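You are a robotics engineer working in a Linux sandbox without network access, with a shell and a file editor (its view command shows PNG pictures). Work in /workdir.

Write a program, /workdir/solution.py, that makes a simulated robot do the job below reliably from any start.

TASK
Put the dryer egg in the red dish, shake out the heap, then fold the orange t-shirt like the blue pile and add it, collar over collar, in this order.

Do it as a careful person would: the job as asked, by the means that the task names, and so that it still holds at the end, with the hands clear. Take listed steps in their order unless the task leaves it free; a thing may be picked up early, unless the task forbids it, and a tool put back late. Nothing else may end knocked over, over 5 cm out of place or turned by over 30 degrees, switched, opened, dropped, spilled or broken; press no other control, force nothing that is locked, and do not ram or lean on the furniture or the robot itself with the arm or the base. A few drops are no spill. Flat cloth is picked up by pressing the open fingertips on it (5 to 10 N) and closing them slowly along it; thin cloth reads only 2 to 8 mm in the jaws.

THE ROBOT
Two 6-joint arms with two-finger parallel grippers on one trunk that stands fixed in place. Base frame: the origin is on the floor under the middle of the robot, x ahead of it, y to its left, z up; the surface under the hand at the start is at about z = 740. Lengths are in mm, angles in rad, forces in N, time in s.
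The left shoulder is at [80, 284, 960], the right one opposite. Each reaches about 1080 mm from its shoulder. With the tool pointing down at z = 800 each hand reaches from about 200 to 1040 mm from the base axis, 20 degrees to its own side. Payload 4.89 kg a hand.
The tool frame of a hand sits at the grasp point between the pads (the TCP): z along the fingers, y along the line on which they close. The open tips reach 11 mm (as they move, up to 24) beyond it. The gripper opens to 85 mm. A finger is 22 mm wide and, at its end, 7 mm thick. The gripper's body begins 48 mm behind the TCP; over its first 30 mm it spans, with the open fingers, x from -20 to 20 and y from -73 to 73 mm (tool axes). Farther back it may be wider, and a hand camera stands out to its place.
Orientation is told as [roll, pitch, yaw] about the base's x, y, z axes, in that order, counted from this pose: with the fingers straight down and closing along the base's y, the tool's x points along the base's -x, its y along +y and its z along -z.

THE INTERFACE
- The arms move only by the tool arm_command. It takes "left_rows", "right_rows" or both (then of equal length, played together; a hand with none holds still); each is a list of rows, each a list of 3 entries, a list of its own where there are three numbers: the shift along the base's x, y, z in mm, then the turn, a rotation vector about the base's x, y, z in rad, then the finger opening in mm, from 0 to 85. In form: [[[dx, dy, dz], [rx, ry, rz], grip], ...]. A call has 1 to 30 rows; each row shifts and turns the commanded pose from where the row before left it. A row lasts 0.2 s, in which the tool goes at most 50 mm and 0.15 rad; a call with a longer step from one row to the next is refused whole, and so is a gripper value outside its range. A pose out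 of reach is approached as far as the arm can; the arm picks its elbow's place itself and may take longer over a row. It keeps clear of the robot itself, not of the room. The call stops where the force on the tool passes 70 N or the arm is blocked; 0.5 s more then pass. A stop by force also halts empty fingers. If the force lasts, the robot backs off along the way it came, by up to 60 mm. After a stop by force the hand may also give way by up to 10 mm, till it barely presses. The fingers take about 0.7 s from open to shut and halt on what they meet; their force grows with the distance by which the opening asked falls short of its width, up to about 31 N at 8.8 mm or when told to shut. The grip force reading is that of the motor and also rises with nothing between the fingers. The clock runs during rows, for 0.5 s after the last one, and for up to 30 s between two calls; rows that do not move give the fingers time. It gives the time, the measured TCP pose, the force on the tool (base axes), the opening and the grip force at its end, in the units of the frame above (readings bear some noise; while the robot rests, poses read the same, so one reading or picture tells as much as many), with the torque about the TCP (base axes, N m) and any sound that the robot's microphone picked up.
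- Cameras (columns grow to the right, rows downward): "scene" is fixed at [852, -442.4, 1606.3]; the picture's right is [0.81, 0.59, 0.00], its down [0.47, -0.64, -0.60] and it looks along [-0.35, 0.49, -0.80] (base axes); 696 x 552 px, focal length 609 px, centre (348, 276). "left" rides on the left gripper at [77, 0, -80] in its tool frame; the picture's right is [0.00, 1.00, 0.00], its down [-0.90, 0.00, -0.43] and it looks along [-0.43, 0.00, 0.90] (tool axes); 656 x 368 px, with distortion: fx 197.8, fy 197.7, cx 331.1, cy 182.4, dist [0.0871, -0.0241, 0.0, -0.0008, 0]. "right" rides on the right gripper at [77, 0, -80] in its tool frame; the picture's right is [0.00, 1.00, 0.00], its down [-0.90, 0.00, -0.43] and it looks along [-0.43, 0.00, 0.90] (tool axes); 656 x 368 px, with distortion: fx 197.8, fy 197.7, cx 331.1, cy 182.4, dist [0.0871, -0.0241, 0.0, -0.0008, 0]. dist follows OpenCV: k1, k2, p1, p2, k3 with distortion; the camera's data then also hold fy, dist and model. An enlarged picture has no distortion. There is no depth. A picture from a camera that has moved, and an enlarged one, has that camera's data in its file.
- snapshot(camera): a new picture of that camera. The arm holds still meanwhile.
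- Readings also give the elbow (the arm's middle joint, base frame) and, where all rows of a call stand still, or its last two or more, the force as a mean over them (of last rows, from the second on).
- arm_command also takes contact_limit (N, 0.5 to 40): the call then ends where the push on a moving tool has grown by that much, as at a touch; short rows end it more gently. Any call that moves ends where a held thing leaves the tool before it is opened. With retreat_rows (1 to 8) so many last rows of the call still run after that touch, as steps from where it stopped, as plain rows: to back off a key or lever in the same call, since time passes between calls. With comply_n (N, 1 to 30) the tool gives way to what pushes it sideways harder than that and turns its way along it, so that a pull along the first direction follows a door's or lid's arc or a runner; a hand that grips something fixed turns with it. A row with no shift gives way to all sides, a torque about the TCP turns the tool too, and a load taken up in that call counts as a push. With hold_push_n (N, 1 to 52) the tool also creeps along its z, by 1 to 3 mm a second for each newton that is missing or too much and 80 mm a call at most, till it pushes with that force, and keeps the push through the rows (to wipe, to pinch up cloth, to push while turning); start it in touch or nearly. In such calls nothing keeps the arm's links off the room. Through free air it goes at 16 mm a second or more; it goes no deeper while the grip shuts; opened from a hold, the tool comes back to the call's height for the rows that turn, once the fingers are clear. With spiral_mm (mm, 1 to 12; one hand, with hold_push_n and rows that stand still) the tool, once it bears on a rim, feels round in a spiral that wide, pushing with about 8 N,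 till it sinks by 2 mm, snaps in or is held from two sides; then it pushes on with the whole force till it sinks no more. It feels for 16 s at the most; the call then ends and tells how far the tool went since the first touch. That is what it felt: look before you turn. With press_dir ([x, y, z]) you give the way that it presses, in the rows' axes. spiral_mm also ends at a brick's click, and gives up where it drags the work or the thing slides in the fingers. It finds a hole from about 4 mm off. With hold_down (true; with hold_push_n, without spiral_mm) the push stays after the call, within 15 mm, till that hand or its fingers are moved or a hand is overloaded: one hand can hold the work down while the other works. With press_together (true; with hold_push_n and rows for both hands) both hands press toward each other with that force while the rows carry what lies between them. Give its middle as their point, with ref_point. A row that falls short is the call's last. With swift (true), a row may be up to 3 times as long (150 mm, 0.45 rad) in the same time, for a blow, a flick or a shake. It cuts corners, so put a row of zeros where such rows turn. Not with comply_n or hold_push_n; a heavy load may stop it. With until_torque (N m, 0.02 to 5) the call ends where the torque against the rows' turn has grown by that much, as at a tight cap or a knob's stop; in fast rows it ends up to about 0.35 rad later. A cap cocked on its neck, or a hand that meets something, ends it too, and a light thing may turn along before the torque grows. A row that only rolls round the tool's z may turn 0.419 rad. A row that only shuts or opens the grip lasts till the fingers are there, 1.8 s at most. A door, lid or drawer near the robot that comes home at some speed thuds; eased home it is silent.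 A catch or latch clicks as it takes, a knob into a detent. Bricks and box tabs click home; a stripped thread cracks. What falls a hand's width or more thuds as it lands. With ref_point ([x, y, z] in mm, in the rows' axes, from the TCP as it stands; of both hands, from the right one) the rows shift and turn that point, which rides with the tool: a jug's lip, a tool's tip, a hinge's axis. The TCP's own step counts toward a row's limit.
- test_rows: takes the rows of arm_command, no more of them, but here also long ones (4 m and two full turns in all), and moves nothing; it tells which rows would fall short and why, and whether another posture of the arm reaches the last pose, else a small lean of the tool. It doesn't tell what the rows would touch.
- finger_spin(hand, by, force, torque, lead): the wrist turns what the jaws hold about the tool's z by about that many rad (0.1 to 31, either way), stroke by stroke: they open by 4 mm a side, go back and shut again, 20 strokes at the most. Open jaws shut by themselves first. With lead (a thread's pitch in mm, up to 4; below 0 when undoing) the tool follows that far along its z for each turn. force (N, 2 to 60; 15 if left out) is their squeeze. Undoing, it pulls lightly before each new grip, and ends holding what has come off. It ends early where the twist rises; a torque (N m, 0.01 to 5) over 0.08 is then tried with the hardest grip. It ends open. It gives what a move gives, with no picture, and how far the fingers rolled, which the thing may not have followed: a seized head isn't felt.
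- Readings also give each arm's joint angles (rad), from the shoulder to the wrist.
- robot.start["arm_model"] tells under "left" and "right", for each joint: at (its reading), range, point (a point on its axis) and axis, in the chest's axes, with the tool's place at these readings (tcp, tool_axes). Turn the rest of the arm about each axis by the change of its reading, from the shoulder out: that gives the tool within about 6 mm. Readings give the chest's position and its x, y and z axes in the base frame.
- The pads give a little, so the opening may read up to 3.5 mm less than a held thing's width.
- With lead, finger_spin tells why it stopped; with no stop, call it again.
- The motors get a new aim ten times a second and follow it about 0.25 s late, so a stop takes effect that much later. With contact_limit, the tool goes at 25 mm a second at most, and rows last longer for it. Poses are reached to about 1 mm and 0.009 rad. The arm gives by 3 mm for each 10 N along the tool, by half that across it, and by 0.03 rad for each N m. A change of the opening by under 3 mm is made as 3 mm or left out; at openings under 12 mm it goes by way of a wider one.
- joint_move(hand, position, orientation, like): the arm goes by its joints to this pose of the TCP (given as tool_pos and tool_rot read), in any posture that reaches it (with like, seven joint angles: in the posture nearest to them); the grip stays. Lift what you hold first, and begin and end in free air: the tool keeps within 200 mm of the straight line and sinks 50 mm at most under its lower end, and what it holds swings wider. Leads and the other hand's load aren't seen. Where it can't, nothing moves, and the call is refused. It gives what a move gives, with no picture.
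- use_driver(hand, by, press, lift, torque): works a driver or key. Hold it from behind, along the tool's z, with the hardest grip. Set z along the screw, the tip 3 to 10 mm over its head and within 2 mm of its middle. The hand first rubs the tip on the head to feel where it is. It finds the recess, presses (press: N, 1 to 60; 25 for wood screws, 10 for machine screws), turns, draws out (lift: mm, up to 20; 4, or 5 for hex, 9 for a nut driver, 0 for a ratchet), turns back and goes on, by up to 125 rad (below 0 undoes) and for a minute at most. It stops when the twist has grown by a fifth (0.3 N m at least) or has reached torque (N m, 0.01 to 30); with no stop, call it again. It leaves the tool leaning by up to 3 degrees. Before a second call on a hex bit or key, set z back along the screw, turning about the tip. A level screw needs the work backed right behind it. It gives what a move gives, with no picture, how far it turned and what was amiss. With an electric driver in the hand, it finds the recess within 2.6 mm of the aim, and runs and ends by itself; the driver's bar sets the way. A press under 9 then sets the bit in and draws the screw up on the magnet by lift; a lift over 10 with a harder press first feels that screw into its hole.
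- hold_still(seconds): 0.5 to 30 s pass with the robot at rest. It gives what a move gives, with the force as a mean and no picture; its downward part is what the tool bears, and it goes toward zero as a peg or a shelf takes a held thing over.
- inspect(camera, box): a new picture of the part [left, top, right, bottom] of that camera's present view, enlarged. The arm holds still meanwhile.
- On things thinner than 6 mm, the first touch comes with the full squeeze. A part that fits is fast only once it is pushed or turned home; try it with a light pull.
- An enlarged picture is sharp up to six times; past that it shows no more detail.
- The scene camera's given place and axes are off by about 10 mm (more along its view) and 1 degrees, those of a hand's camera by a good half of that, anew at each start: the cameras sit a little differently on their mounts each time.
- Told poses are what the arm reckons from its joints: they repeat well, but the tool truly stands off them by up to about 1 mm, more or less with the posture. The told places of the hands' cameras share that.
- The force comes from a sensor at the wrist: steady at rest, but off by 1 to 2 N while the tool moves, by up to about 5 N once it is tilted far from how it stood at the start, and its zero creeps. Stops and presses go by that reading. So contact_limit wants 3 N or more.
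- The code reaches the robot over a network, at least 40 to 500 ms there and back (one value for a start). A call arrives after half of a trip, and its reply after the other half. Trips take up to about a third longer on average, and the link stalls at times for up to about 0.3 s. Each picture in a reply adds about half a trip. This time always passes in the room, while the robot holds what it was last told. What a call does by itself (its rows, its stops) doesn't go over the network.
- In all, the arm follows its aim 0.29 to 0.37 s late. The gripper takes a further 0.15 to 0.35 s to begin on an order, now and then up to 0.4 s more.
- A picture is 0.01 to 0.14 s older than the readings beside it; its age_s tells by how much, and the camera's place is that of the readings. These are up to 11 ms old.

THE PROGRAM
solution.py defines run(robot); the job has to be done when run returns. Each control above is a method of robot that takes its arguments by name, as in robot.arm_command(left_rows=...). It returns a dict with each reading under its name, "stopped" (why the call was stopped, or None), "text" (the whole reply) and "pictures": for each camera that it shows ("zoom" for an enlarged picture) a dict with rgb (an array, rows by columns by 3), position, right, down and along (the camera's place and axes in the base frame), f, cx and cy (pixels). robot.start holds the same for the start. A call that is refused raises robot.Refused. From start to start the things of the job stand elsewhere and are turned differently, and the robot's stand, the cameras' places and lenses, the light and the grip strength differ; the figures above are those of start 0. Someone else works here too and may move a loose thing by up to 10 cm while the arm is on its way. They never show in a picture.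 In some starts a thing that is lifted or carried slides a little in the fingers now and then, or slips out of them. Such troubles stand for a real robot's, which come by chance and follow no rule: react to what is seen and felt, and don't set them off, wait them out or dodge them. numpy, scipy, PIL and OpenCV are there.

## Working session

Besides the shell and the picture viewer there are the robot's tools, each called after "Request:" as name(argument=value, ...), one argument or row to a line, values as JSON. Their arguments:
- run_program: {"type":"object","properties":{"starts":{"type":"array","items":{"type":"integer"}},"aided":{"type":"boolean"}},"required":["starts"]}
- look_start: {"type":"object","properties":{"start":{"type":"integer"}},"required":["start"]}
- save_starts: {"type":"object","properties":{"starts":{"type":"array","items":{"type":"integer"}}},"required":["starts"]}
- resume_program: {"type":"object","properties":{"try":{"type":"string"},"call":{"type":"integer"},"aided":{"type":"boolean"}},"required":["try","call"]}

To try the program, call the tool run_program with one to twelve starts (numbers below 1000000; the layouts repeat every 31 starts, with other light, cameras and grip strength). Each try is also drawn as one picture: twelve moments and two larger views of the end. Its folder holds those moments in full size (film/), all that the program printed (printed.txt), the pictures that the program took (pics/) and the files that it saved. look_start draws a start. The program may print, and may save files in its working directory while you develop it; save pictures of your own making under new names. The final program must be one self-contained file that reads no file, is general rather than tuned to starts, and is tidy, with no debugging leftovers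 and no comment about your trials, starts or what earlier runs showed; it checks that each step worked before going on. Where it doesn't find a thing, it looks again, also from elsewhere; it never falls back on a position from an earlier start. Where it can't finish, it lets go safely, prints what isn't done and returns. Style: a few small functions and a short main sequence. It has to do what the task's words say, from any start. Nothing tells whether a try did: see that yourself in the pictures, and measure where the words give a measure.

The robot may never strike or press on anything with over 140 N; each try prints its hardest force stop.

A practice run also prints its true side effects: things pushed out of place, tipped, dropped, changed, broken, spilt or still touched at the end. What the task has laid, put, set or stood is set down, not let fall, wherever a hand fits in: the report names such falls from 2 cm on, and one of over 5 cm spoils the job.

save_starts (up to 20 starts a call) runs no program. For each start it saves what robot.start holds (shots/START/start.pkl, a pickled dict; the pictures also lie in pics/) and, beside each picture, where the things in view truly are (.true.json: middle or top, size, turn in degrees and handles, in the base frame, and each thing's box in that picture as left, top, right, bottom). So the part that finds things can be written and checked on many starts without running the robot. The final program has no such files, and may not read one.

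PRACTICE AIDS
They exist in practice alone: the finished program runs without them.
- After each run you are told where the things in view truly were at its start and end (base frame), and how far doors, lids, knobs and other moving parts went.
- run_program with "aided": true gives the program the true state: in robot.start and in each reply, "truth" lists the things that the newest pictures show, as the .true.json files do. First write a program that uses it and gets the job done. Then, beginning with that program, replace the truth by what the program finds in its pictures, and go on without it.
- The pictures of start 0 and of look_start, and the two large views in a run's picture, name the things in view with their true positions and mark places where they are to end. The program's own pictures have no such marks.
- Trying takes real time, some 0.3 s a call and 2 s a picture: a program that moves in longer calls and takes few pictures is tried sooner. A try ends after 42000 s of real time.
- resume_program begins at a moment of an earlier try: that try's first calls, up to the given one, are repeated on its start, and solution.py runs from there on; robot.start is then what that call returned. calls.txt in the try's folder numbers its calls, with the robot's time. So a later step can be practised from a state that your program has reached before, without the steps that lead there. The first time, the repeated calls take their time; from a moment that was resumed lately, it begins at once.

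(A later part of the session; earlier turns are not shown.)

```bash
cd /workdir; python3 -c "
import json,pickle,numpy as np
ids=list(range(33))+[34,35,62,63,65]
for i in ids:
    T={}
    for c in ('scene','left','right'):
        for t in json.load(open(f'shots/{i}/pics/000_{c}.true.json'))['things']: T[t['name']]=t
    s=pickle.load(open(f'shots/{i}/start.pkl','rb'))
    o=T['orange t-shirt']
    c=np.array(o['centre'])
    print(i,'L',s['left_tool_pos'],s['left_tool_rot'][2],'R',s['right_tool_pos'],s['right_tool_rot'][2],'f',s['pictures']['left']['f'],s['pictures']['left']['rgb'].shape,s['pictures']['scene']['f'],s['pictures']['scene']['rgb'].shape)
    print('     ',' | '.join(f\"{n[:8]} {t.get('centre')[:2]} {t.get('yaw')}\" for n,t in T.items() if n!='egg dish'))
    print('      neck',(np.array(o['neck'])-c).tolist(),(np.array(o['own_corners'])-c).tolist())
import cv2
ids=ids[20:]+[0,1]
for cam,sc in (('scene',0.55),('left',0.6)):
    ims=[cv2.resize(cv2.imread(f'shots/{i}/pics/000_{cam}.png'),None,fx=sc,fy=sc,interpolation=cv2.INTER_AREA) for i in ids]
    h=max(i.shape[0] for i in ims); w=max(i.shape[1] for i in ims)
    ims=[cv2.copyMakeBorder(i,0,h-i.shape[0],0,w-i.shape[1],0) for i in ims]
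    for k,i in zip(ids,ims): cv2.putText(i,str(k),(5,20),0,0.7,(0,255,0),2)
    cv2.imwrite(f'tmp/all_{cam}.png',np.vstack([np.hstack(ims[r*5:r*5+5]) for r in range(4)]))
"
```

```text
0 L [633.5, 369.3, 1053.3] 0.0 R [544.6, -131.5, 1103.0] -0.002 f 197.8 (368, 656, 3) 609.2 (552, 696, 3)
      dryer eg [572.0, -144.0] 155.0 | orange t [723.0, 395.0] None | red dish [585.0, -289.0] -80.0 | folded b [796.0, -290.0] -88.0
      neck [37.0, 29.0, -29.0] [[-26.0, -21.0, -23.0], [0.0, -20.0, -30.0], [82.0, -65.0, -30.0], [-56.0, 86.0, -29.0]]
1 L [581.0, 232.5, 1087.3] 0.0 R [592.9, -273.1, 1011.8] 0.0 f 197.8 (368, 656, 3) 572.1 (552, 696, 3)
      dryer eg [747.0, -166.0] -124.0 | orange t [533.0, 276.0] None | red dish [891.0, -288.0] -38.0
      neck [12.0, 46.0, -29.0] [[-10.0, -32.0, -23.0], [10.0, -15.0, -30.0], [104.0, -5.0, -30.0], [-96.0, 39.0, -29.0]]
2 L [527.9, 188.5, 1097.8] 0.0 R [534.4, -169.8, 1081.9] 0.0 f 197.8 (368, 656, 3) 654.4 (552, 696, 3)
      dryer eg [475.0, -164.0] 154.0 | orange t [584.0, 329.0] None | red dish [445.0, -354.0] -97.0 | folded b [666.0, -375.0] -83.0
      neck [47.0, 2.0, -28.0] [[-34.0, 0.0, -22.0], [-12.0, -15.0, -29.0], [26.0, -101.0, -29.0], [9.0, 104.0, -28.0]]
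3 L [558.4, -49.2, 1020.3] -0.002 R [207.2, -918.0, 1061.9] 0.0 f 197.8 (368, 656, 3) 611.0 (552, 696, 3)
      dryer eg [341.0, -550.0] 143.0 | orange t [510.0, -157.0] None | red dish [319.0, -754.0] -91.0
      neck [39.0, 26.0, -29.0] [[-28.0, -19.0, -23.0], [-2.0, -20.0, -30.0], [76.0, -72.0, -30.0], [-48.0, 91.0, -29.0]]
4 L [556.7, -66.6, 1024.1] 0.0 R [208.2, -914.7, 1037.9] 0.0 f 197.8 (368, 656, 3) 453.9 (552, 696, 3)
      dryer eg [304.0, -554.0] 175.0 | orange t [483.0, -93.0] None | red dish [281.0, -708.0] -93.0
      neck [43.0, 17.0, -28.0] [[-32.0, -12.0, -22.0], [-6.0, -19.0, -29.0], [59.0, -86.0, -29.0], [-29.0, 99.0, -28.0]]
5 L [571.4, 363.8, 1087.8] 0.0 R [553.6, -87.6, 1079.2] -0.002 f 197.8 (368, 656, 3) 624.2 (552, 696, 3)
      dryer eg [609.0, -81.0] 166.0 | orange t [683.0, 394.0] None | red dish [583.0, -245.0] -79.0 | folded b [795.0, -239.0] -92.0
      neck [41.0, 24.0, -29.0] [[-29.0, -16.0, -23.0], [-3.0, -19.0, -30.0], [72.0, -75.0, -30.0], [-43.0, 95.0, -29.0]]
6 L [640.3, 286.6, 1025.6] -0.002 R [684.5, -175.8, 1009.7] 0.0 f 197.8 (368, 656, 3) 555.4 (552, 696, 3)
      dryer eg [611.0, -150.0] -177.0 | orange t [802.0, 353.0] None | folded b [818.0, -314.0] -103.0 | red dish [585.0, -338.0] -80.0
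      neck [46.0, 8.0, -28.0] [[-34.0, -5.0, -22.0], [-10.0, -17.0, -29.0], [40.0, -96.0, -29.0], [-8.0, 103.0, -28.0]]
7 L [532.3, 533.0, 1005.7] -0.009 R [602.5, -118.8, 1067.7] -0.002 f 197.8 (368, 656, 3) 621.5 (552, 696, 3)
      dryer eg [480.0, 7.0] 177.0 | orange t [646.0, 492.0] None | folded b [642.0, -192.0] -93.0 | red dish [435.0, -191.0] -89.0
      neck [45.0, 13.0, -28.0] [[-33.0, -8.0, -22.0], [-8.0, -17.0, -29.0], [50.0, -91.0, -29.0], [-18.0, 102.0, -28.0]]
8 L [595.7, 252.4, 1081.6] 0.0 R [674.6, -295.5, 1056.8] 0.0 f 197.8 (368, 656, 3) 667.0 (552, 696, 3)
      dryer eg [589.0, -144.0] -167.0 | orange t [712.0, 365.0] None | red dish [600.0, -318.0] -91.0 | folded b [820.0, -291.0] -111.0
      neck [41.0, 23.0, -29.0] [[-30.0, -15.0, -23.0], [-4.0, -18.0, -30.0], [69.0, -78.0, -30.0], [-39.0, 96.0, -29.0]]
9 L [651.3, 254.7, 1016.9] 0.0 R [574.8, -244.0, 1078.3] 0.0 f 197.8 (368, 656, 3) 576.2 (552, 696, 3)
      dryer eg [553.0, -192.0] 171.0 | orange t [675.0, 221.0] None | red dish [540.0, -390.0] -98.0 | folded b [747.0, -407.0] -96.0
      neck [46.0, 11.0, -28.0] [[-33.0, -7.0, -22.0], [-9.0, -17.0, -29.0], [45.0, -94.0, -29.0], [-13.0, 103.0, -28.0]]
10 L [551.0, 259.3, 1082.5] 0.0 R [545.8, -128.1, 1053.9] -0.002 f 197.8 (368, 656, 3) 630.0 (552, 696, 3)
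      dryer eg [485.0, -125.0] 151.0 | orange t [612.0, 286.0] None | red dish [507.0, -287.0] -87.0 | folded b [724.0, -278.0] -86.0
      neck [44.0, 16.0, -29.0] [[-32.0, -10.0, -23.0], [-7.0, -18.0, -30.0], [55.0, -88.0, -30.0], [-24.0, 101.0, -29.0]]
11 L [586.8, 398.4, 1060.3] -0.002 R [551.8, -97.0, 1079.7] -0.002 f 197.8 (368, 656, 3) 664.8 (552, 696, 3)
      dryer eg [419.0, -83.0] 163.0 | orange t [575.0, 263.0] None | folded b [666.0, -296.0] -81.0 | red dish [442.0, -302.0] -77.0
      neck [47.0, -2.0, -28.0] [[-33.0, 2.0, -22.0], [-13.0, -14.0, -29.0], [19.0, -102.0, -29.0], [16.0, 102.0, -28.0]]
12 L [577.7, 279.9, 1092.9] 0.0 R [541.3, -144.4, 1100.9] -0.002 f 197.8 (368, 656, 3) 758.3 (552, 696, 3)
      dryer eg [414.0, -89.0] 178.0 | orange t [550.0, 349.0] None | folded b [666.0, -312.0] -94.0 | red dish [431.0, -332.0] -74.0
      neck [46.0, 9.0, -28.0] [[-34.0, -5.0, -22.0], [-10.0, -17.0, -29.0], [41.0, -95.0, -29.0], [-9.0, 103.0, -28.0]]
13 L [557.9, 384.8, 1021.2] 0.0 R [553.3, -90.1, 1094.3] -0.002 f 197.8 (368, 656, 3) 568.1 (552, 696, 3)
      dryer eg [477.0, -44.0] -162.0 | orange t [635.0, 402.0] None | red dish [489.0, -225.0] -100.0 | folded b [712.0, -214.0] -85.0
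      neck [41.0, 23.0, -29.0] [[-30.0, -15.0, -23.0], [-3.0, -18.0, -30.0], [70.0, -77.0, -30.0], [-41.0, 96.0, -29.0]]
14 L [573.5, 382.5, 1070.9] 0.0 R [551.2, -222.2, 1070.8] 0.0 f 197.8 (368, 656, 3) 550.1 (552, 696, 3)
      dryer eg [413.0, -97.0] -168.0 | orange t [525.0, 356.0] None | folded b [607.0, -323.0] -102.0 | red dish [382.0, -339.0] -79.0
      neck [35.0, 32.0, -29.0] [[-25.0, -23.0, -23.0], [2.0, -19.0, -30.0], [87.0, -58.0, -30.0], [-62.0, 82.0, -29.0]]
15 L [663.5, 298.7, 1082.1] -0.002 R [562.6, -192.3, 1100.5] 0.0 f 197.8 (368, 656, 3) 592.0 (552, 696, 3)
      dryer eg [484.0, -159.0] -177.0 | orange t [650.0, 326.0] None | folded b [671.0, -353.0] -76.0 | red dish [453.0, -368.0] -91.0
      neck [46.0, 6.0, -28.0] [[-34.0, -3.0, -22.0], [-11.0, -16.0, -29.0], [35.0, -98.0, -29.0], [-2.0, 104.0, -28.0]]
16 L [495.1, 263.2, 1075.1] 0.0 R [547.5, -117.5, 1088.8] 0.0 f 197.8 (368, 656, 3) 589.3 (552, 696, 3)
      dryer eg [556.0, -88.0] 172.0 | orange t [802.0, 325.0] None | red dish [619.0, -312.0] -87.0
      neck [45.0, 11.0, -28.0] [[-33.0, -7.0, -22.0], [-9.0, -17.0, -29.0], [46.0, -93.0, -29.0], [-14.0, 103.0, -28.0]]
17 L [688.7, 350.3, 1067.8] 0.0 R [525.8, -193.3, 1041.9] 0.0 f 197.8 (368, 656, 3) 583.4 (552, 696, 3)
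      dryer eg [576.0, -86.0] 155.0 | orange t [705.0, 393.0] None | red dish [595.0, -330.0] -85.0 | folded b [818.0, -337.0] -102.0
      neck [41.0, 23.0, -29.0] [[-30.0, -15.0, -23.0], [-4.0, -18.0, -30.0], [69.0, -77.0, -30.0], [-40.0, 96.0, -29.0]]
18 L [638.0, 205.2, 1036.6] -0.002 R [656.1, -372.1, 1103.6] -0.002 f 197.8 (368, 656, 3) 758.3 (552, 696, 3)
      dryer eg [308.0, -200.0] -176.0 | orange t [475.0, 325.0] None | folded b [575.0, -373.0] -104.0
      neck [34.0, 33.0, -29.0] [[-24.0, -24.0, -23.0], [2.0, -19.0, -30.0], [89.0, -55.0, -30.0], [-65.0, 80.0, -29.0]]
19 L [615.3, 278.8, 1066.8] 0.0 R [582.7, -253.5, 1004.6] 0.0 f 197.8 (368, 656, 3) 758.3 (552, 696, 3)
      dryer eg [479.0, -169.0] 167.0 | orange t [636.0, 341.0] None | folded b [660.0, -340.0] -107.0 | red dish [443.0, -345.0] -97.0
      neck [42.0, 22.0, -29.0] [[-30.0, -14.0, -23.0], [-4.0, -18.0, -30.0], [67.0, -80.0, -30.0], [-37.0, 97.0, -29.0]]
20 L [639.8, 395.3, 1016.5] -0.002 R [550.7, -104.7, 1055.9] -0.001 f 197.8 (368, 656, 3) 656.0 (552, 696, 3)
      dryer eg [461.0, -55.0] 166.0 | orange t [696.0, 413.0] None | red dish [490.0, -281.0] -84.0 | folded b [703.0, -266.0] -90.0
      neck [44.0, 18.0, -29.0] [[-32.0, -12.0, -23.0], [-6.0, -18.0, -30.0], [60.0, -85.0, -30.0], [-29.0, 100.0, -29.0]]
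21 L [661.2, 258.3, 1017.2] 0.0 R [600.0, -232.0, 1051.5] 0.0 f 197.8 (368, 656, 3) 631.2 (552, 696, 3)
      dryer eg [444.0, -198.0] 180.0 | orange t [659.0, 303.0] None | folded b [664.0, -359.0] -100.0 | red dish [432.0, -337.0] -101.0
      neck [41.0, 23.0, -29.0] [[-30.0, -15.0, -23.0], [-3.0, -18.0, -30.0], [70.0, -77.0, -30.0], [-40.0, 96.0, -29.0]]
22 L [503.2, 344.5, 1103.1] 0.0 R [549.5, -112.2, 1054.2] -0.002 f 197.8 (368, 656, 3) 748.7 (552, 696, 3)
      dryer eg [394.0, -102.0] 161.0 | orange t [523.0, 337.0] None | folded b [616.0, -306.0] -77.0 | red dish [388.0, -282.0] -79.0
      neck [47.0, 4.0, -28.0] [[-33.0, -2.0, -22.0], [-11.0, -16.0, -29.0], [32.0, -99.0, -29.0], [3.0, 104.0, -28.0]]
23 L [524.6, 526.5, 1062.5] -0.004 R [552.0, -97.5, 1081.0] -0.002 f 197.8 (368, 656, 3) 758.3 (552, 696, 3)
      dryer eg [419.0, -21.0] 165.0 | orange t [655.0, 466.0] None | folded b [667.0, -216.0] -104.0 | red dish [426.0, -204.0] -96.0
      neck [44.0, 15.0, -29.0] [[-32.0, -10.0, -23.0], [-7.0, -18.0, -30.0], [55.0, -88.0, -30.0], [-23.0, 101.0, -29.0]]
24 L [554.3, 81.6, 1024.5] -0.002 R [611.4, -385.0, 1063.9] 0.0 f 197.8 (368, 656, 3) 732.3 (552, 696, 3)
      dryer eg [421.0, -286.0] 170.0 | orange t [642.0, 183.0] None | folded b [663.0, -480.0] -92.0 | red dish [463.0, -440.0] -86.0
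      neck [47.0, 7.0, -28.0] [[-33.0, -4.0, -22.0], [-9.0, -16.0, -29.0], [39.0, -97.0, -29.0], [-5.0, 104.0, -28.0]]
25 L [701.8, 321.9, 1019.1] 0.0 R [720.2, -356.2, 1002.5] 0.0 f 197.8 (368, 656, 3) 603.0 (552, 696, 3)
      dryer eg [619.0, -230.0] 175.0 | orange t [704.0, 238.0] None | folded b [802.0, -413.0] -91.0 | red dish [583.0, -400.0] -88.0
      neck [47.0, 0.0, -28.0] [[-33.0, 1.0, -22.0], [-12.0, -15.0, -29.0], [23.0, -102.0, -29.0], [12.0, 103.0, -28.0]]
26 L [655.7, 371.9, 1087.9] 0.0 R [581.8, -130.3, 1024.8] 0.0 f 197.8 (368, 656, 3) 645.4 (552, 696, 3)
      dryer eg [403.0, -102.0] 134.0 | orange t [511.0, 288.0] None | folded b [626.0, -313.0] -114.0 | red dish [391.0, -281.0] -96.0
      neck [47.0, -2.0, -28.0] [[-33.0, 2.0, -22.0], [-13.0, -14.0, -29.0], [19.0, -102.0, -29.0], [15.0, 103.0, -28.0]]
27 L [525.6, 346.1, 1089.5] -0.002 R [636.4, -119.9, 1013.7] 0.0 f 197.8 (368, 656, 3) 546.4 (552, 696, 3)
      dryer eg [587.0, -36.0] -178.0 | orange t [719.0, 433.0] None | red dish [585.0, -213.0] -92.0 | folded b [817.0, -207.0] -90.0
      neck [46.0, 10.0, -28.0] [[-33.0, -6.0, -22.0], [-9.0, -17.0, -29.0], [44.0, -94.0, -29.0], [-12.0, 103.0, -28.0]]
28 L [572.5, 272.7, 1049.4] 0.0 R [542.5, -140.6, 1092.8] 0.0 f 197.8 (368, 656, 3) 610.4 (552, 696, 3)
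      dryer eg [415.0, -158.0] 169.0 | orange t [657.0, 320.0] None | folded b [664.0, -280.0] -81.0 | red dish [420.0, -324.0] -92.0
      neck [37.0, 29.0, -29.0] [[-27.0, -21.0, -23.0], [0.0, -20.0, -30.0], [82.0, -65.0, -30.0], [-55.0, 87.0, -29.0]]
29 L [612.0, 297.7, 1103.7] -0.002 R [586.7, -295.9, 1061.4] 0.0 f 197.8 (368, 656, 3) 697.8 (552, 696, 3)
      dryer eg [529.0, -158.0] -180.0 | orange t [734.0, 335.0] None | red dish [520.0, -380.0] -92.0 | folded b [757.0, -339.0] -105.0
      neck [34.0, 33.0, -29.0] [[-24.0, -24.0, -23.0], [2.0, -19.0, -30.0], [89.0, -56.0, -30.0], [-65.0, 80.0, -29.0]]
30 L [561.0, 233.6, 1002.3] 0.0 R [666.5, -391.9, 1094.2] -0.002 f 197.8 (368, 656, 3) 606.6 (552, 696, 3)
      dryer eg [562.0, -223.0] 135.0 | orange t [807.0, 209.0] None | folded b [805.0, -407.0] -79.0 | red dish [587.0, -420.0] -96.0
      neck [46.0, 8.0, -28.0] [[-34.0, -5.0, -22.0], [-10.0, -16.0, -29.0], [39.0, -96.0, -29.0], [-6.0, 103.0, -28.0]]
31 L [582.8, 270.2, 1086.4] -0.001 R [615.0, -213.6, 1062.4] 0.0 f 197.8 (368, 656, 3) 758.3 (552, 696, 3)
      dryer eg [572.0, -144.0] 155.0 | orange t [723.0, 395.0] None | red dish [585.0, -289.0] -80.0 | folded b [794.0, -286.0] -90.0
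      neck [37.0, 29.0, -29.0] [[-26.0, -21.0, -23.0], [0.0, -20.0, -30.0], [82.0, -65.0, -30.0], [-56.0, 86.0, -29.0]]
32 L [622.4, 228.9, 1082.8] 0.0 R [586.6, -179.6, 1047.0] 0.0 f 197.8 (368, 656, 3) 671.6 (552, 696, 3)
      dryer eg [747.0, -166.0] -124.0 | orange t [533.0, 276.0] None | red dish [890.0, -288.0] -38.0
      neck [12.0, 45.0, -29.0] [[-10.0, -32.0, -23.0], [11.0, -16.0, -30.0], [104.0, -5.0, -30.0], [-96.0, 39.0, -29.0]]
34 L [560.6, -9.7, 1044.3] 0.0 R [208.2, -916.5, 1096.7] 0.0 f 197.8 (368, 656, 3) 485.0 (552, 696, 3)
      dryer eg [341.0, -550.0] 143.0 | orange t [510.0, -157.0] None | red dish [319.0, -754.0] -91.0
      neck [39.0, 26.0, -29.0] [[-28.0, -18.0, -23.0], [-2.0, -19.0, -30.0], [76.0, -71.0, -30.0], [-48.0, 91.0, -29.0]]
35 L [473.2, -30.5, 1111.1] 0.0 R [208.4, -912.1, 1015.5] 0.002 f 197.8 (368, 656, 3) 507.6 (552, 696, 3)
      dryer eg [304.0, -554.0] 175.0 | orange t [483.0, -93.0] None | red dish [281.0, -708.0] -93.0 | folded b [521.0, -727.0] -109.0
      neck [43.0, 17.0, -28.0] [[-32.0, -12.0, -22.0], [-6.0, -19.0, -29.0], [59.0, -86.0, -29.0], [-29.0, 99.0, -28.0]]
62 L [610.2, 294.9, 1061.7] 0.0 R [533.3, -171.0, 1084.2] 0.0 f 197.8 (368, 656, 3) 588.2 (552, 696, 3)
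      dryer eg [572.0, -144.0] 155.0 | orange t [723.0, 395.0] None | red dish [585.0, -289.0] -80.0 | folded b [795.0, -286.0] -90.0
      neck [37.0, 29.0, -29.0] [[-27.0, -21.0, -23.0], [0.0, -19.0, -30.0], [82.0, -64.0, -30.0], [-56.0, 87.0, -29.0]]
63 L [630.8, 359.7, 1066.7] 0.0 R [575.8, -271.1, 1074.0] 0.002 f 197.8 (368, 656, 3) 596.5 (552, 696, 3)
      dryer eg [747.0, -166.0] -124.0 | orange t [533.0, 276.0] None
      neck [12.0, 46.0, -29.0] [[-10.0, -32.0, -23.0], [10.0, -15.0, -30.0], [104.0, -5.0, -30.0], [-96.0, 39.0, -29.0]]
65 L [466.8, -85.7, 1029.7] -0.002 R [372.5, -503.2, 1089.1] 0.0 f 197.8 (368, 656, 3) 583.7 (552, 696, 3)
      dryer eg [341.0, -550.0] 143.0 | orange t [510.0, -157.0] None | red dish [319.0, -754.0] -91.0
      neck [39.0, 26.0, -29.0] [[-28.0, -19.0, -23.0], [-2.0, -20.0, -30.0], [76.0, -72.0, -30.0], [-48.0, 91.0, -29.0]]
```

View /workdir/tmp/all_left.png

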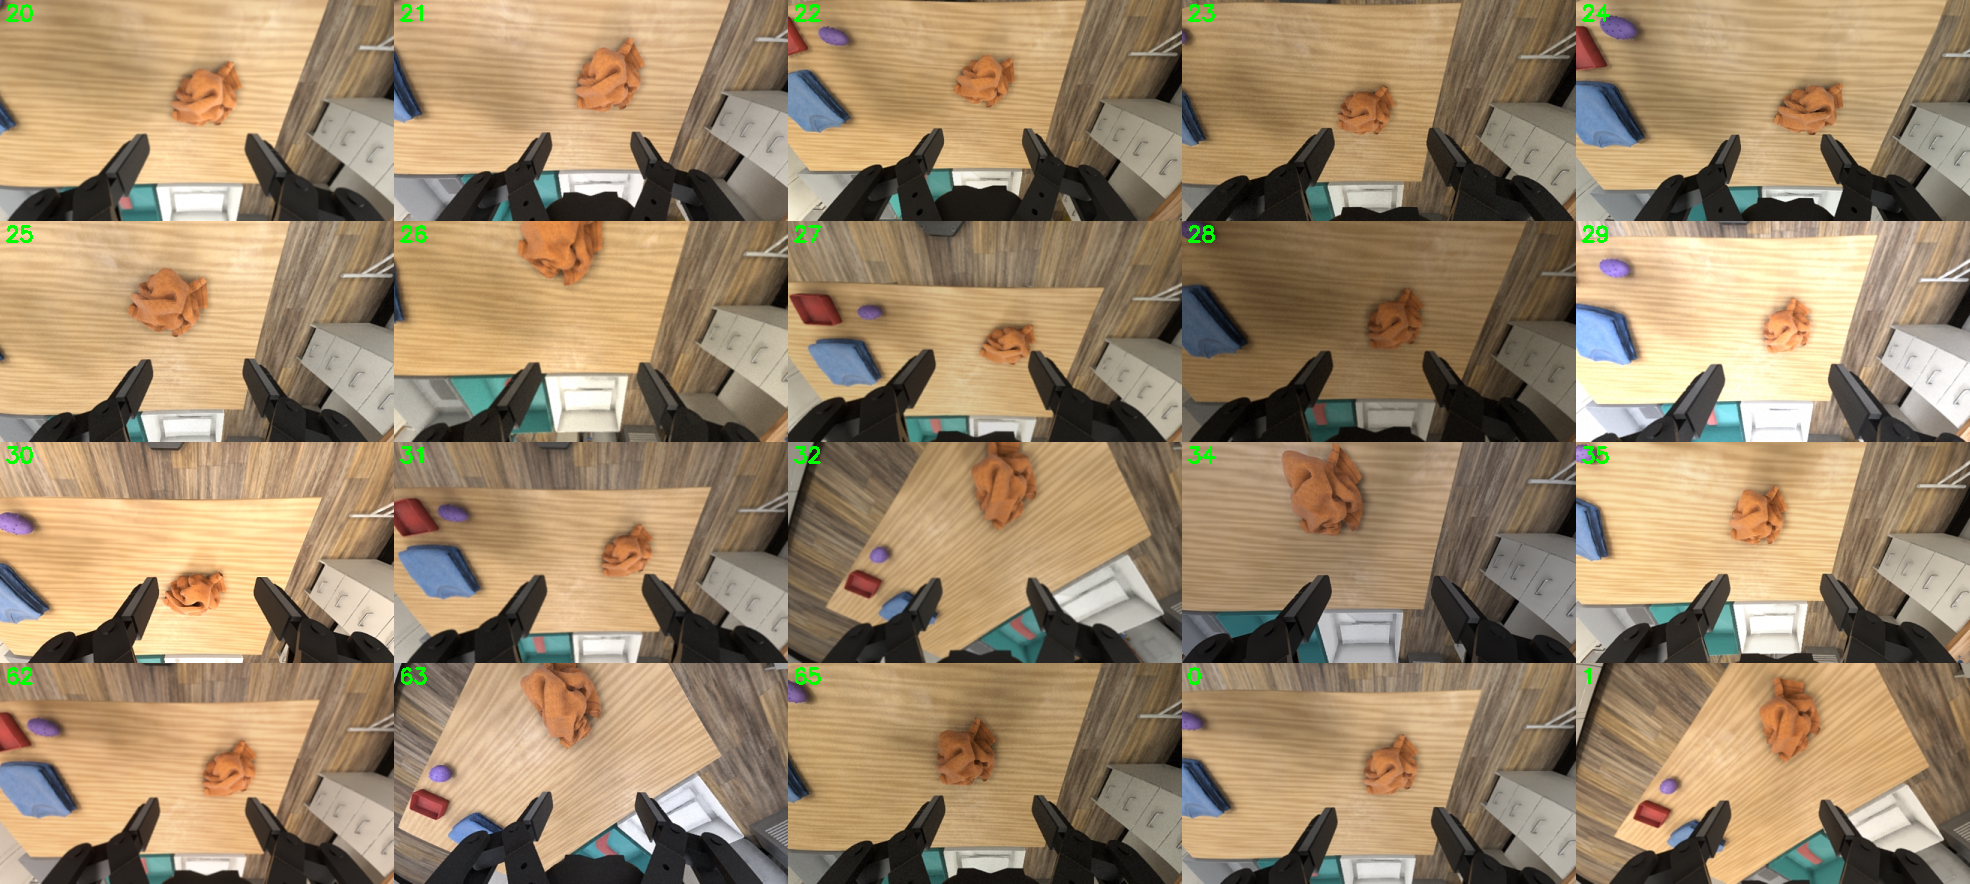

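```bash
cd /workdir; cat > solution.py <<'EOF'
import numpy as np, time, os, sys
from scipy.spatial.transform import Rotation as Rot

def run(robot):
    t0=time.time()
    print(os.getcwd(), sys.version)
    st=robot.start
    state=dict(st)
    def move(**tg):
        rows={}
        n=1
        d={}
        for h,(p,yaw,g) in tg.items():
            dp=np.array(p,float)-state[h+'_tool_pos']
            dr=(Rot.from_euler('xyz',yaw)*Rot.from_euler('xyz',state[h+'_tool_rot']).inv()).as_rotvec()
            n=max(n,int(np.ceil(np.linalg.norm(dp)/45)),int(np.ceil(np.linalg.norm(dr)/0.14)))
            d[h]=(dp,dr,g)
        r=robot.arm_command(**{h+'_rows':[[list(dp/n),list(dr/n),g]]*n for h,(dp,dr,g) in d.items()})
        state.update(r)
        print('t',time.time()-t0, list(r['pictures'].keys()))
        return r
    T={t['name']:t for t in st['truth']} if isinstance(st['truth'],list) else st['truth']
    print(T)
    h=np.array(T['orange t-shirt']['centre']); b=np.array(T['folded blue t-shirt']['centre'])
    r=move(left=([h[0]+40,h[1],960],[0,0.44,0],85),right=([b[0]+40,b[1],960],[0,0.44,0],85))
    print(r['text'])
    r=robot.inspect(camera='left',box=[231,100,431,260]); print(r['text'], r['pictures']['zoom']['rgb'].shape, {k:v for k,v in r['pictures']['zoom'].items() if k!='rgb'}, time.time()-t0)
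    r=robot.inspect(camera='right',box=[231,100,431,260]); print(time.time()-t0)
    r=robot.snapshot(camera='left'); print(r['text'],time.time()-t0)
    r=move(left=([h[0],h[1],900],[0,0,0],85))
    r=move(left=([h[0],h[1],790],[0,0,0],85))
    r=move(left=([h[0],h[1],790],[0,0,0],0))
    print(r['text'])
    r=move(left=([h[0],h[1]-150,1300],[0,0,0],0),right=([h[0],h[1]-600,1050],[1.2,0,0],85))
    print(r['text'])
    r=robot.hold_still(seconds=2); print(r['text'],time.time()-t0)
    r=robot.snapshot(camera='right'); 
    r=robot.snapshot(camera='scene'); 
    print(r['truth'])
EOF
```

```text
(no output)
```

Request:
run_program(
  starts=[0],
  aided=true,
)

```text
start 0: the program ran to its end; ended at 15 s after 11 calls; force stops 0; side effects: child tee is still touched; picture: runs/004_start0/film.png
truly, at the start (base frame, mm): dryer egg middle [572.0, -144.0, 761.0], turned 155.0 degrees; egg dish top [585.0, -289.0, 745.0], turned -80.0 degrees; orange t-shirt middle [723.0, 395.0, 771.0], its own corners (two of the hem, then the upper outer ends) [[697.0, 374.0, 748.0], [723.0, 375.0, 741.0], [805.0, 330.0, 741.0], [667.0, 481.0, 742.0]], the middle of its top edge [760.0, 424.0, 742.0], 21% lying open; red dish middle [585.0, -289.0, 755.0], turned -80.0 degrees; folded blue t-shirt middle [796.0, -290.0, 771.0], turned -88.0 degrees
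truly, at the end (base frame, mm): dryer egg middle [572.0, -144.0, 761.0], turned 155.0 degrees; orange t-shirt middle [722.0, 248.0, 1220.0], its own corners (two of the hem, then the upper outer ends) [[705.0, 243.0, 1235.0], [747.0, 233.0, 1174.0], [806.0, 215.0, 1122.0], [644.0, 271.0, 1057.0]], the middle of its top edge [760.0, 262.0, 1153.0], 16% lying open; folded blue t-shirt middle [796.0, -290.0, 771.0], turned -88.0 degrees; folded blue t-shirt middle [794.0, -286.0, 750.0], turned -90.0 degrees; red dish middle [585.0, -289.0, 755.0], turned -80.0 degrees
ot: [0.0, -0.002, 0.0]
left_force: [-0.7, 0.0, 0.2]
left_moment: [-0.02, -0.07, -0.01]
left_gripper_width: 7.2
left_finger_force: 23.2
left_joint angles: [0.061, 0.754, 0.0, 0.045, 0.801, 1.571, 0.061]
left_elbow: [350.2, 395.1, 1270.0]
right_tool_pos: [723.2, -204.9, 1050.5]
right_tool_rot: [1.197, -0.003, 0.004]
right_force: [1.3, -0.3, 0.0]
right_moment: [0.08, 0.06, 0.16]
right_gripper_width: 85.2
right_finger_force: 0.0
right_joint angles: [-0.218, 0.489, 0.0, 1.47, 1.45, 0.431, -0.553]
right_elbow: [256.0, -456.1, 1334.9]
left joints allow a turn about the tool's z of: [2.967, -2.967]
right joints allow a turn about the tool's z of: [3.491, -2.443]
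chest position: [-0.1, -0.0, 960.0]
chest axes: [[1.0, 0.0, 0.0], [0.0, 1.0, 0.0001], [0.0, -0.0001, 1.0]]
clock: 15.0
left_tool_pos: [722.4, 245.3, 1300.6]
left_tool_rot: [-0.002, 0.002, 0.0]
left_force: [0.3, -0.2, -0.5]
left_mean force: [0.37, -0.12, -0.46]
left_moment: [0.01, 0.05, 0.0]
left_gripper_width: 7.2
left_finger_force: 23.1
left_joint angles: [0.061, 0.756, 0.0, 0.042, 0.796, 1.569, 0.061]
left_elbow: [350.9, 395.2, 1269.2]
right_tool_pos: [723.3, -204.8, 1050.2]
right_tool_rot: [1.197, -0.003, 0.004]
right_force: [0.9, -0.1, -0.1]
right_mean force: [1.22, -0.23, -0.11]
right_moment: [0.08, 0.05, 0.11]
right_gripper_width: 85.2
right_finger_force: 0.0
right_joint angles: [-0.218, 0.489, 0.0, 1.47, 1.449, 0.431, -0.555]
right_elbow: [256.0, -456.1, 1334.9]
chest position: [-0.1, 0.1, 960.0]
chest axes: [[1.0, 0.0, 0.0], [0.0, 1.0, 0.0], [0.0, 0.0, 1.0]] 121.11340594291687
[{'name': 'dryer egg', 'centre': [572.0, -144.0, 761.0], 'size': [46.0, 46.0, 59.0], 'yaw': 155.0, 'tilt': 97, 'foot_top_z': [726.0, 797.0]}, {'name': 'orange t-shirt', 'centre': [721.0, 248.0, 1220.0], 'corners': [[786.0, 168.0, 1201.0], [819.0, 300.0, 1153.0], [596.0, 272.0, 1142.0], [597.0, 257.0, 1139.0]], 'top_z': 1330.0, 'own_corners': [[705.0, 243.0, 1235.0], [747.0, 233.0, 1174.0], [806.0, 215.0, 1122.0], [643.0, 271.0, 1057.0]], 'lies_open': 0.16, 'neck': [760.0, 262.0, 1153.0]}, {'name': 'folded blue t-shirt', 'centre': [796.0, -290.0, 771.0], 'size': [189.0, 229.0, 21.0], 'yaw': -88.0, 'tilt': 0, 'foot_top_z': [761.0, 782.0]}, {'name': 'folded blue t-shirt', 'centre': [794.0, -286.0, 750.0], 'size': [189.0, 229.0, 21.0], 'yaw': -90.0, 'tilt': 0, 'foot_top_z': [738.0, 762.0]}, {'name': 'red dish', 'centre': [585.0, -289.0, 755.0], 'size': [100.0, 100.0, 30.0], 'yaw': -80.0, 'tilt':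 0, 'foot_top_z': [740.0, 770.0]}]
```

```bash
cd /workdir; ls -R runs/004_start0; cat runs/004_start0/calls.txt; cut -c1-400 runs/004_start0/printed.txt | head -120
```

```text
runs/004_start0:
calls.txt
film
film.png
pics
printed.txt
solution.py

runs/004_start0/film:
00_0s.png
01_0s.png
02_6s.png
03_6s.png
04_6s.png
05_12s.png
06_12s.png
07_15s.png
08_15s.png
09_15s.png
10_15s.png
11_15s.png

runs/004_start0/pics:
000_left.json
000_left.png
000_right.json
000_right.png
000_scene.json
000_scene.png
002_zoom.json
002_zoom.png
003_zoom.json
003_zoom.png
004_left.json
004_left.png
012_right.json
012_right.png
013_scene.json
013_scene.png
1 2.8 s arm_command
2 2.9 s inspect
3 3.1 s inspect
4 3.3 s snapshot
5 5.0 s arm_command
6 6.4 s arm_command
7 9.0 s arm_command
8 12.3 s arm_command
9 15.0 s hold_still
10 15.1 s snapshot
11 15.3 s snapshot
/workdir/runs/004_start0 3.13.15 (main, Aug  5 2026, 12:25:43) [GCC 15.3.0]
{'dryer egg': {'name': 'dryer egg', 'centre': [572.0, -144.0, 761.0], 'size': [46.0, 46.0, 59.0], 'yaw': 155.0, 'tilt': 97, 'foot_top_z': [726.0, 797.0]}, 'egg dish': {'name': 'egg dish', 'top': [585.0, -289.0, 745.0], 'size': [94.0, 94.0], 'yaw': -80.0}, 'orange t-shirt': {'name': 'orange t-shirt', 'centre': [723.0, 395.0, 771.0], 'corners': [[646.0, 347.0, 814.0], [823.0, 316.0, 742.0], [797.0, 
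t 2.1349313259124756 []
clock: 2.8
left_tool_pos: [762.5, 395.3, 959.5]
left_tool_rot: [-0.003, 0.44, -0.002]
left_force: [-0.5, -0.9, -0.6]
left_moment: [0.11, -0.03, -0.02]
left_gripper_width: 85.2
left_finger_force: 0.1
left_joint angles: [-0.138, 0.829, 0.0, 0.81, 1.201, 1.625, -0.126]
left_elbow: [371.1, 456.0, 1247.0]
right_tool_pos: [824.3, -284.0, 964.5]
right_tool_rot: [0.0, 0.417, 0.0]
right_force: [-0.2, -0.1, 1.1]
right_moment: [0.01, -0.1, -0.05]
right_gripper_width: 85.2
right_finger_force: 0.1
right_joint angles: [0.002, 1.187, 0.0, 0.106, 0.876, 1.571, 0.002]
right_elbow: [453.9, -412.0, 1119.0]
right hand out of reach, approached as far as the arm can: row 9 (row 9: joint 3 at its end (1 is at the shoulder); short by 14.0 mm and 0.017 rad)
left joints allow a turn about the tool's z of: [2.793, -3.142]
right joints allow a turn about the tool's z of: [2.967, -2.967]
chest position: [-0.1, 0.1, 960.0]
chest axes: [[1.0, -0.0001, 0.0001], [0.0001, 1.0, 0.0], [-0.0001, 0.0, 1.0]]
2.36 times; it has an f, cx and cy of its own (373, 656, 3) {'position': array([ 727.7,  396.6, 1064.2]), 'right': array([-9.0e-04,  1.0e+00, -3.4e-03]), 'down': array([1.    , 0.0011, 0.0061]), 'along': array([ 0.0061, -0.0034, -1.    ]), 'f': 467.2, 'cx': 327.9, 'cy': 192.0, 'age_s': 0.106} 2.8161327838897705
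3.422416925430298
taken 4.149895191192627
t 5.417986631393433 []
t 11.243805408477783 []
t 43.89526963233948 []
clock: 9.0
left_tool_pos: [722.5, 394.7, 789.1]
left_tool_rot: [-0.002, 0.002, 0.0]
left_force: [0.2, -0.5, 0.6]
left_moment: [0.0, 0.04, 0.0]
left_gripper_width: 7.6
left_finger_force: 23.3
left_joint angles: [-0.166, 0.66, 0.0, 1.651, 2.309, 1.569, -0.166]
left_elbow: [317.9, 456.0, 1296.1]
right_tool_pos: [824.1, -283.7, 964.6]
right_tool_rot: [0.0, 0.417, 0.0]
right_force: [-0.1, 0.0, 0.8]
right_moment: [-0.01, -0.07, -0.05]
right_gripper_width: 85.2
right_finger_force: 0.0
right_joint angles: [0.003, 1.189, 0.0, 0.103, 0.874, 1.571, 0.003]
right_elbow: [453.9, -412.0, 1119.0]
left joints allow a turn about the tool's z of: [2.793, -3.142]
chest position: [-0.1, 0.1, 960.0]
chest axes: [[1.0, 0.0, 0.0], [0.0, 1.0, 0.0], [0.0, 0.0, 1.0]]
t 86.10358905792236 []
clock: 12.3
left_tool_pos: [722.6, 244.7, 1301.7]
left_tool_rot: [0.0, -0.002, 0.0]
left_force: [-0.7, 0.0, 0.2]
left_moment: [-0.02, -0.07, -0.01]
left_gripper_width: 7.2
left_finger_force: 23.2
left_joint angles: [0.061, 0.754, 0.0, 0.045, 0.801, 1.571, 0.061]
left_elbow: [350.2, 395.1, 1270.0]
right_tool_pos: [723.2, -204.9, 1050.5]
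right_tool_rot: [1.197, -0.003, 0.004]
right_force: [1.3, -0.3, 0.0]
right_moment: [0.08, 0.06, 0.16]
right_gripper_width: 85.2
right_finger_force: 0.0
right_joint angles: [-0.218, 0.489, 0.0, 1.47, 1.45, 0.431, -0.553]
right_elbow: [256.0, -456.1, 1334.9]
left joints allow a turn about the tool's z of: [2.967, -2.967]
right joints allow a turn about the tool's z of: [3.491, -2.443]
chest position: [-0.1, -0.0, 960.0]
chest axes: [[1.0, 0.0, 0.0], [0.0, 1.0, 0.0001], [0.0, -0.0001, 1.0]]
clock: 15.0
left_tool_pos: [722.4, 245.3, 1300.6]
left_tool_rot: [-0.002, 0.002, 0.0]
left_force: [0.3, -0.2, -0.5]
left_mean force: [0.37, -0.12, -0.46]
left_moment: [0.01, 0.05, 0.0]
left_gripper_width: 7.2
left_finger_force: 23.1
left_joint angles: [0.061, 0.756, 0.0, 0.042, 0.796, 1.569, 0.061]
left_elbow: [350.9, 395.2, 1269.2]
right_tool_pos: [723.3, -204.8, 1050.2]
right_tool_rot: [1.197, -0.003, 0.004]
right_force: [0.9, -0.1, -0.1]
right_mean force: [1.22, -0.23, -0.11]
right_moment: [0.08, 0.05, 0.11]
right_gripper_width: 85.2
right_finger_force: 0.0
right_joint angles: [-0.218, 0.489, 0.0, 1.47, 1.449, 0.431, -0.555]
right_elbow: [256.0, -456.1, 1334.9]
chest position: [-0.1, 0.1, 960.0]
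chest axes: [[1.0, 0.0, 0.0], [0.0, 1.0, 0.0], [0.0, 0.0, 1.0]] 121.11340594291687
[{'name': 'dryer egg', 'centre': [572.0, -144.0, 761.0], 'size': [46.0, 46.0, 59.0], 'yaw': 155.0, 'tilt': 97, 'foot_top_z': [726.0, 797.0]}, {'name': 'orange t-shirt', 'centre': [721.0, 248.0, 1220.0], 'corners': [[786.0, 168.0, 1201.0], [819.0, 300.0, 1153.0], [596.0, 272.0, 1142.0], [597.0, 257.0, 1139.0]], 'top_z': 1330.0, 'own_corners': [[705.0, 243.0, 1235.0], [747.0, 233.0, 1174.0], [806.0,
```

View /workdir/runs/004_start0/film.png

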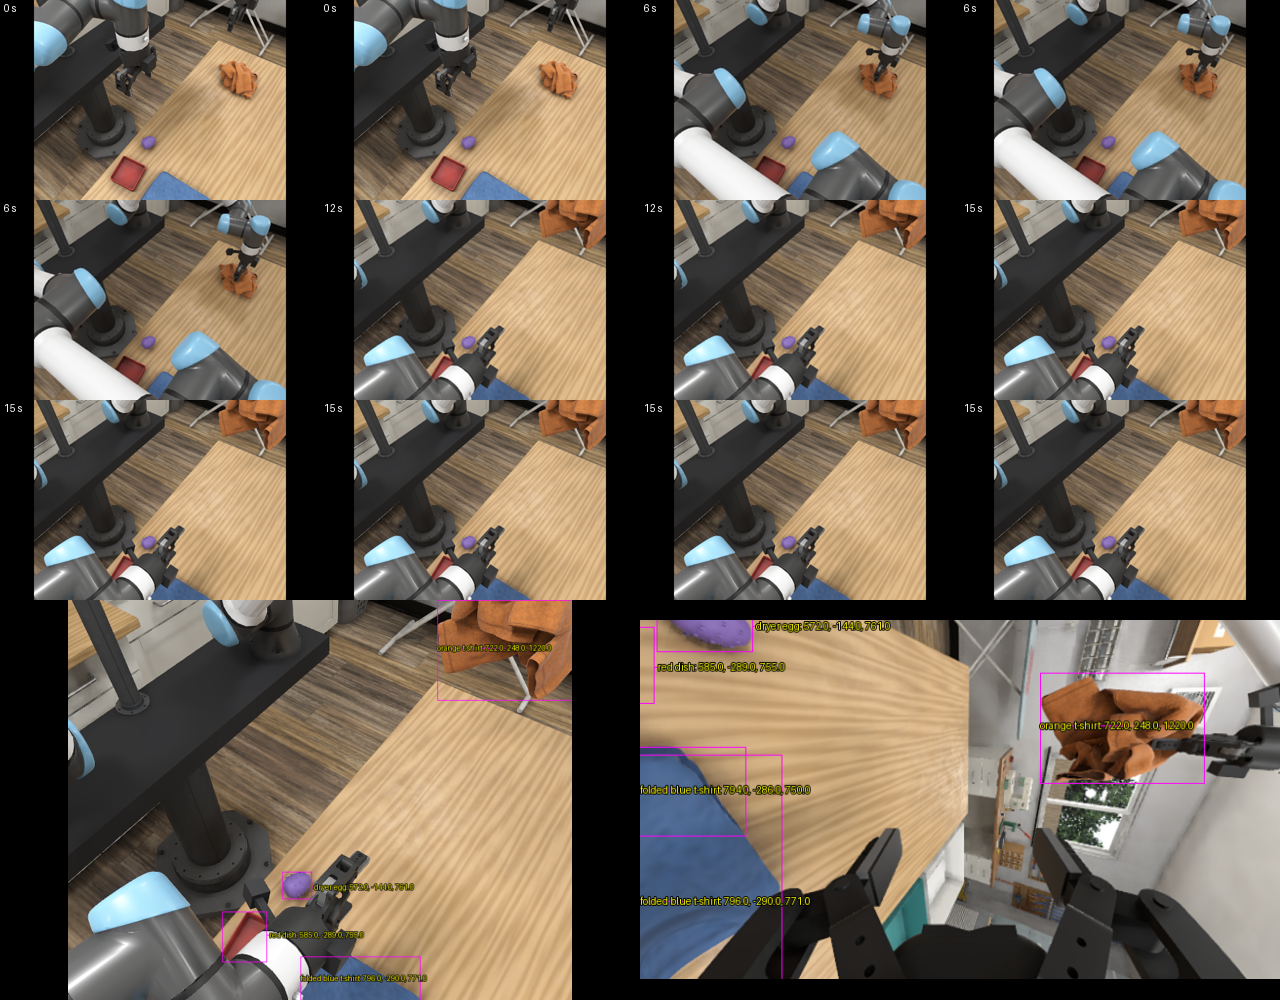

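View /workdir/runs/004_start0/pics/002_zoom.png

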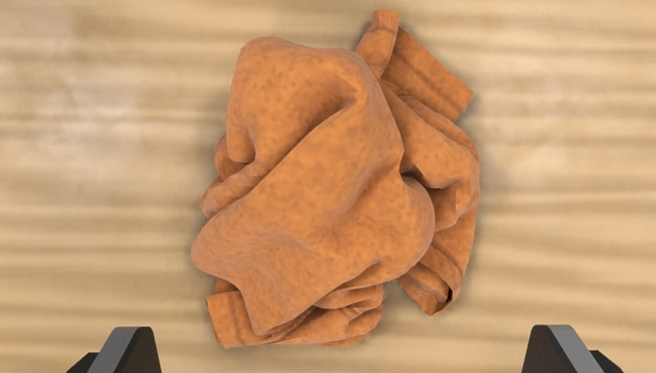

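View /workdir/runs/004_start0/pics/003_zoom.png

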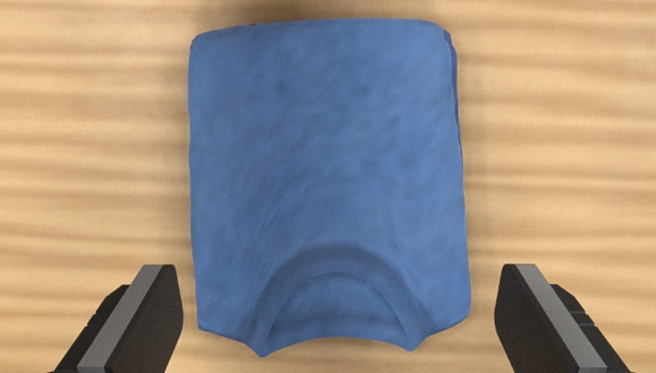

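View /workdir/runs/004_start0/pics/004_left.png

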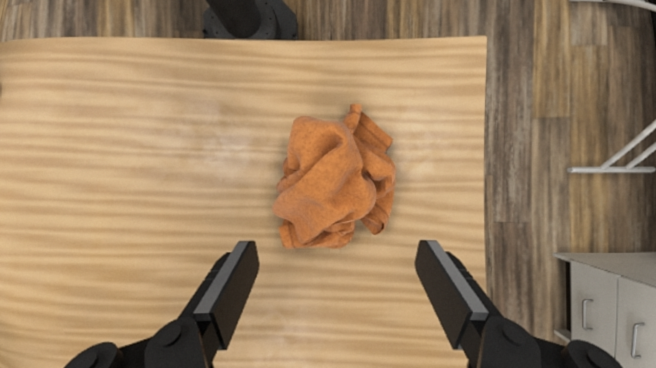

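```bash
cd /workdir; cat > lib.py <<'EOF'
import numpy as np, time, cv2, json
from scipy.spatial.transform import Rotation as Rot
np.set_printoptions(precision=1,suppress=True,linewidth=200)
TABLE=740.
def A(*a): return np.array(a,float)
def ori(yaw=0,tilt=0,toward=0):
    """fingers lean by tilt toward the compass direction `toward`"""
    return Rot.from_rotvec(tilt*A(np.sin(toward),-np.cos(toward),0))*Rot.from_euler('z',yaw)
def tip(w): return 11+np.sqrt(57.15**2-(w/2-5)**2)-43.1
class Bot:
    def __init__(s,robot):
        s.r=robot; s.s=dict(robot.start); s.t0=time.time()
        s.g={h:(85 if s.s[h+'_gripper_width']>80 else 0 if s.s[h+'_finger_force']>5 else s.s[h+'_gripper_width']) for h in('left','right')}
    def pos(s,h): return np.array(s.s[h+'_tool_pos'],float)
    def rot(s,h): return Rot.from_euler('xyz',s.s[h+'_tool_rot'])
    def log(s,tag,r):
        s.s.update(r)
        notes=[l for l in r['text'].split('\n') if not l.split(':')[0] in r and 'joints allow' not in l]
        print(f"[{r.get('clock')} s | {time.time()-s.t0:.0f}] {tag}",*[f"{h[0].upper()} {s.pos(h)} w{r[h+'_gripper_width']} F{np.array(r[h+'_force'])}" for h in('left','right')],r['stopped'] or '',*notes,flush=True)
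    def go(s,*steps,tag='',**kw):
        """step: dict(left=(pos,rot,grip),right=...,n=rows,v=mm per row)"""
        hands=[h for h in('left','right') if any(h in st for st in steps)]
        cur={h:(s.pos(h),s.rot(h),s.g[h]) for h in hands}
        rows={h:[] for h in hands}
        k=3 if kw.get('swift') else 1
        for st in steps:
            tg={}
            n=st.get('n',1)
            for h in hands:
                t=tuple(st.get(h,()))+(None,)*3
                tg[h]=tuple(c if a is None else a for a,c in zip(t,cur[h]))
                n=max(n,int(np.ceil(np.linalg.norm(tg[h][0]-cur[h][0])/st.get('v',49*k))),int(np.ceil((tg[h][1]*cur[h][1].inv()).magnitude()/(0.147*k))))
            for h in hands:
                dp=(np.array(tg[h][0],float)-cur[h][0])/n; dr=(tg[h][1]*cur[h][1].inv()).as_rotvec()/n
                for i in range(n):
                    g=cur[h][2]+(tg[h][2]-cur[h][2])*(i+1)/n if st.get('ramp') else tg[h][2]
                    rows[h].append([dp.tolist(),dr.tolist(),float(np.clip(g,0,85))])
                cur[h]=(np.array(tg[h][0],float),tg[h][1],tg[h][2])
        N=len(rows[hands[0]])
        for i in range(0,N,30):
            r=s.r.arm_command(**{h+'_rows':rows[h][i:i+30] for h in hands},**kw)
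            s.log(tag,r)
            if r['stopped']: break
        for h in hands: s.g[h]=cur[h][2]
        return r
    def snap(s,cam):
        r=s.r.snapshot(camera=cam); 
        if 'truth' in r: s.s['truth']=r['truth']
        return r['pictures'][cam]
    def truth(s,name=None):
        T={}
        for t in s.s['truth']: T.setdefault(t['name'],t)
        return T if name is None else T.get(name)
    def shirt(s):
        t=s.truth('orange t-shirt'); print('   shirt',{k:v for k,v in (t or {}).items() if k not in('name','box')}); return t
EOF
cat > solution.py <<'EOF'
import sys; sys.path.insert(0,'/workdir')
from lib import *
def run(robot):
    b=Bot(robot)
    sh=b.shirt(); c=np.array(sh['centre']); SB,SA=np.array(sh['own_corners'][2:])
    # fingertip calibration
    p=A(c[0],c[1]-330,0)
    for w in (85,40,0):
        b.go(dict(right=(p+A(0,0,TABLE+tip(w)+8),ori(),w),n=4))
        b.go(dict(right=(p+A(0,0,TABLE+tip(w)-6),),n=7),contact_limit=7,tag=f'touch {w} exp {TABLE+tip(w):.1f}')
        r=robot.hold_still(seconds=0.5); b.log('hold',r)
        b.go(dict(right=(p+A(0,0,TABLE+40),)))
    u=(SA-SB)[:2]; ang=np.arctan2(u[1],u[0]); u=A(*u,0)/np.linalg.norm(u)
    # close across the line between the sleeves
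    yl=ang-np.pi; yr=ang
    if yr>2.2: yr-=np.pi
    W=40
    a=A(*SA[:2],0)+A(-12,-12,0); bb=A(*SB[:2],0)+A(8,0,0)
    z=TABLE+tip(W)-1
    b.go(dict(left=(a+A(0,0,900),ori(yl),W),right=(bb+A(0,0,900),ori(yr),W)),tag='above')
    b.snap('left'); b.snap('right')
    b.go(dict(left=(a+A(0,0,z+15),),right=(bb+A(0,0,z+15),)),dict(left=(a+A(0,0,z),),right=(bb+A(0,0,z),),n=2),tag='down')
    b.go(dict(left=(a+A(0,0,z+1.5),None,0),right=(bb+A(0,0,z+1.5),None,0),n=4,ramp=True),dict(n=2),tag='close')
    b.snap('left'); b.snap('right')
    m=A(c[0]-50,c[1]-200,0)
    yr2=np.pi/2 if yr>0 else -np.pi/2
    b.go(dict(left=(a+u*40+A(0,0,900),),right=(bb-u*40+A(0,0,900),)),dict(left=(m+A(0,220,1230),ori(-np.pi/2)),right=(m+A(0,-220,1230),ori(yr2))),tag='lift')
    b.snap('scene'); b.shirt(); b.snap('left'); b.snap('right')
    b.go(dict(left=(m+A(0,300,1230),),right=(m+A(0,-300,1230),),v=10),contact_limit=4,tag='stretch')
    b.snap('scene'); b.shirt(); b.snap('left'); b.snap('right')
EOF
```

```text
(no output)
```

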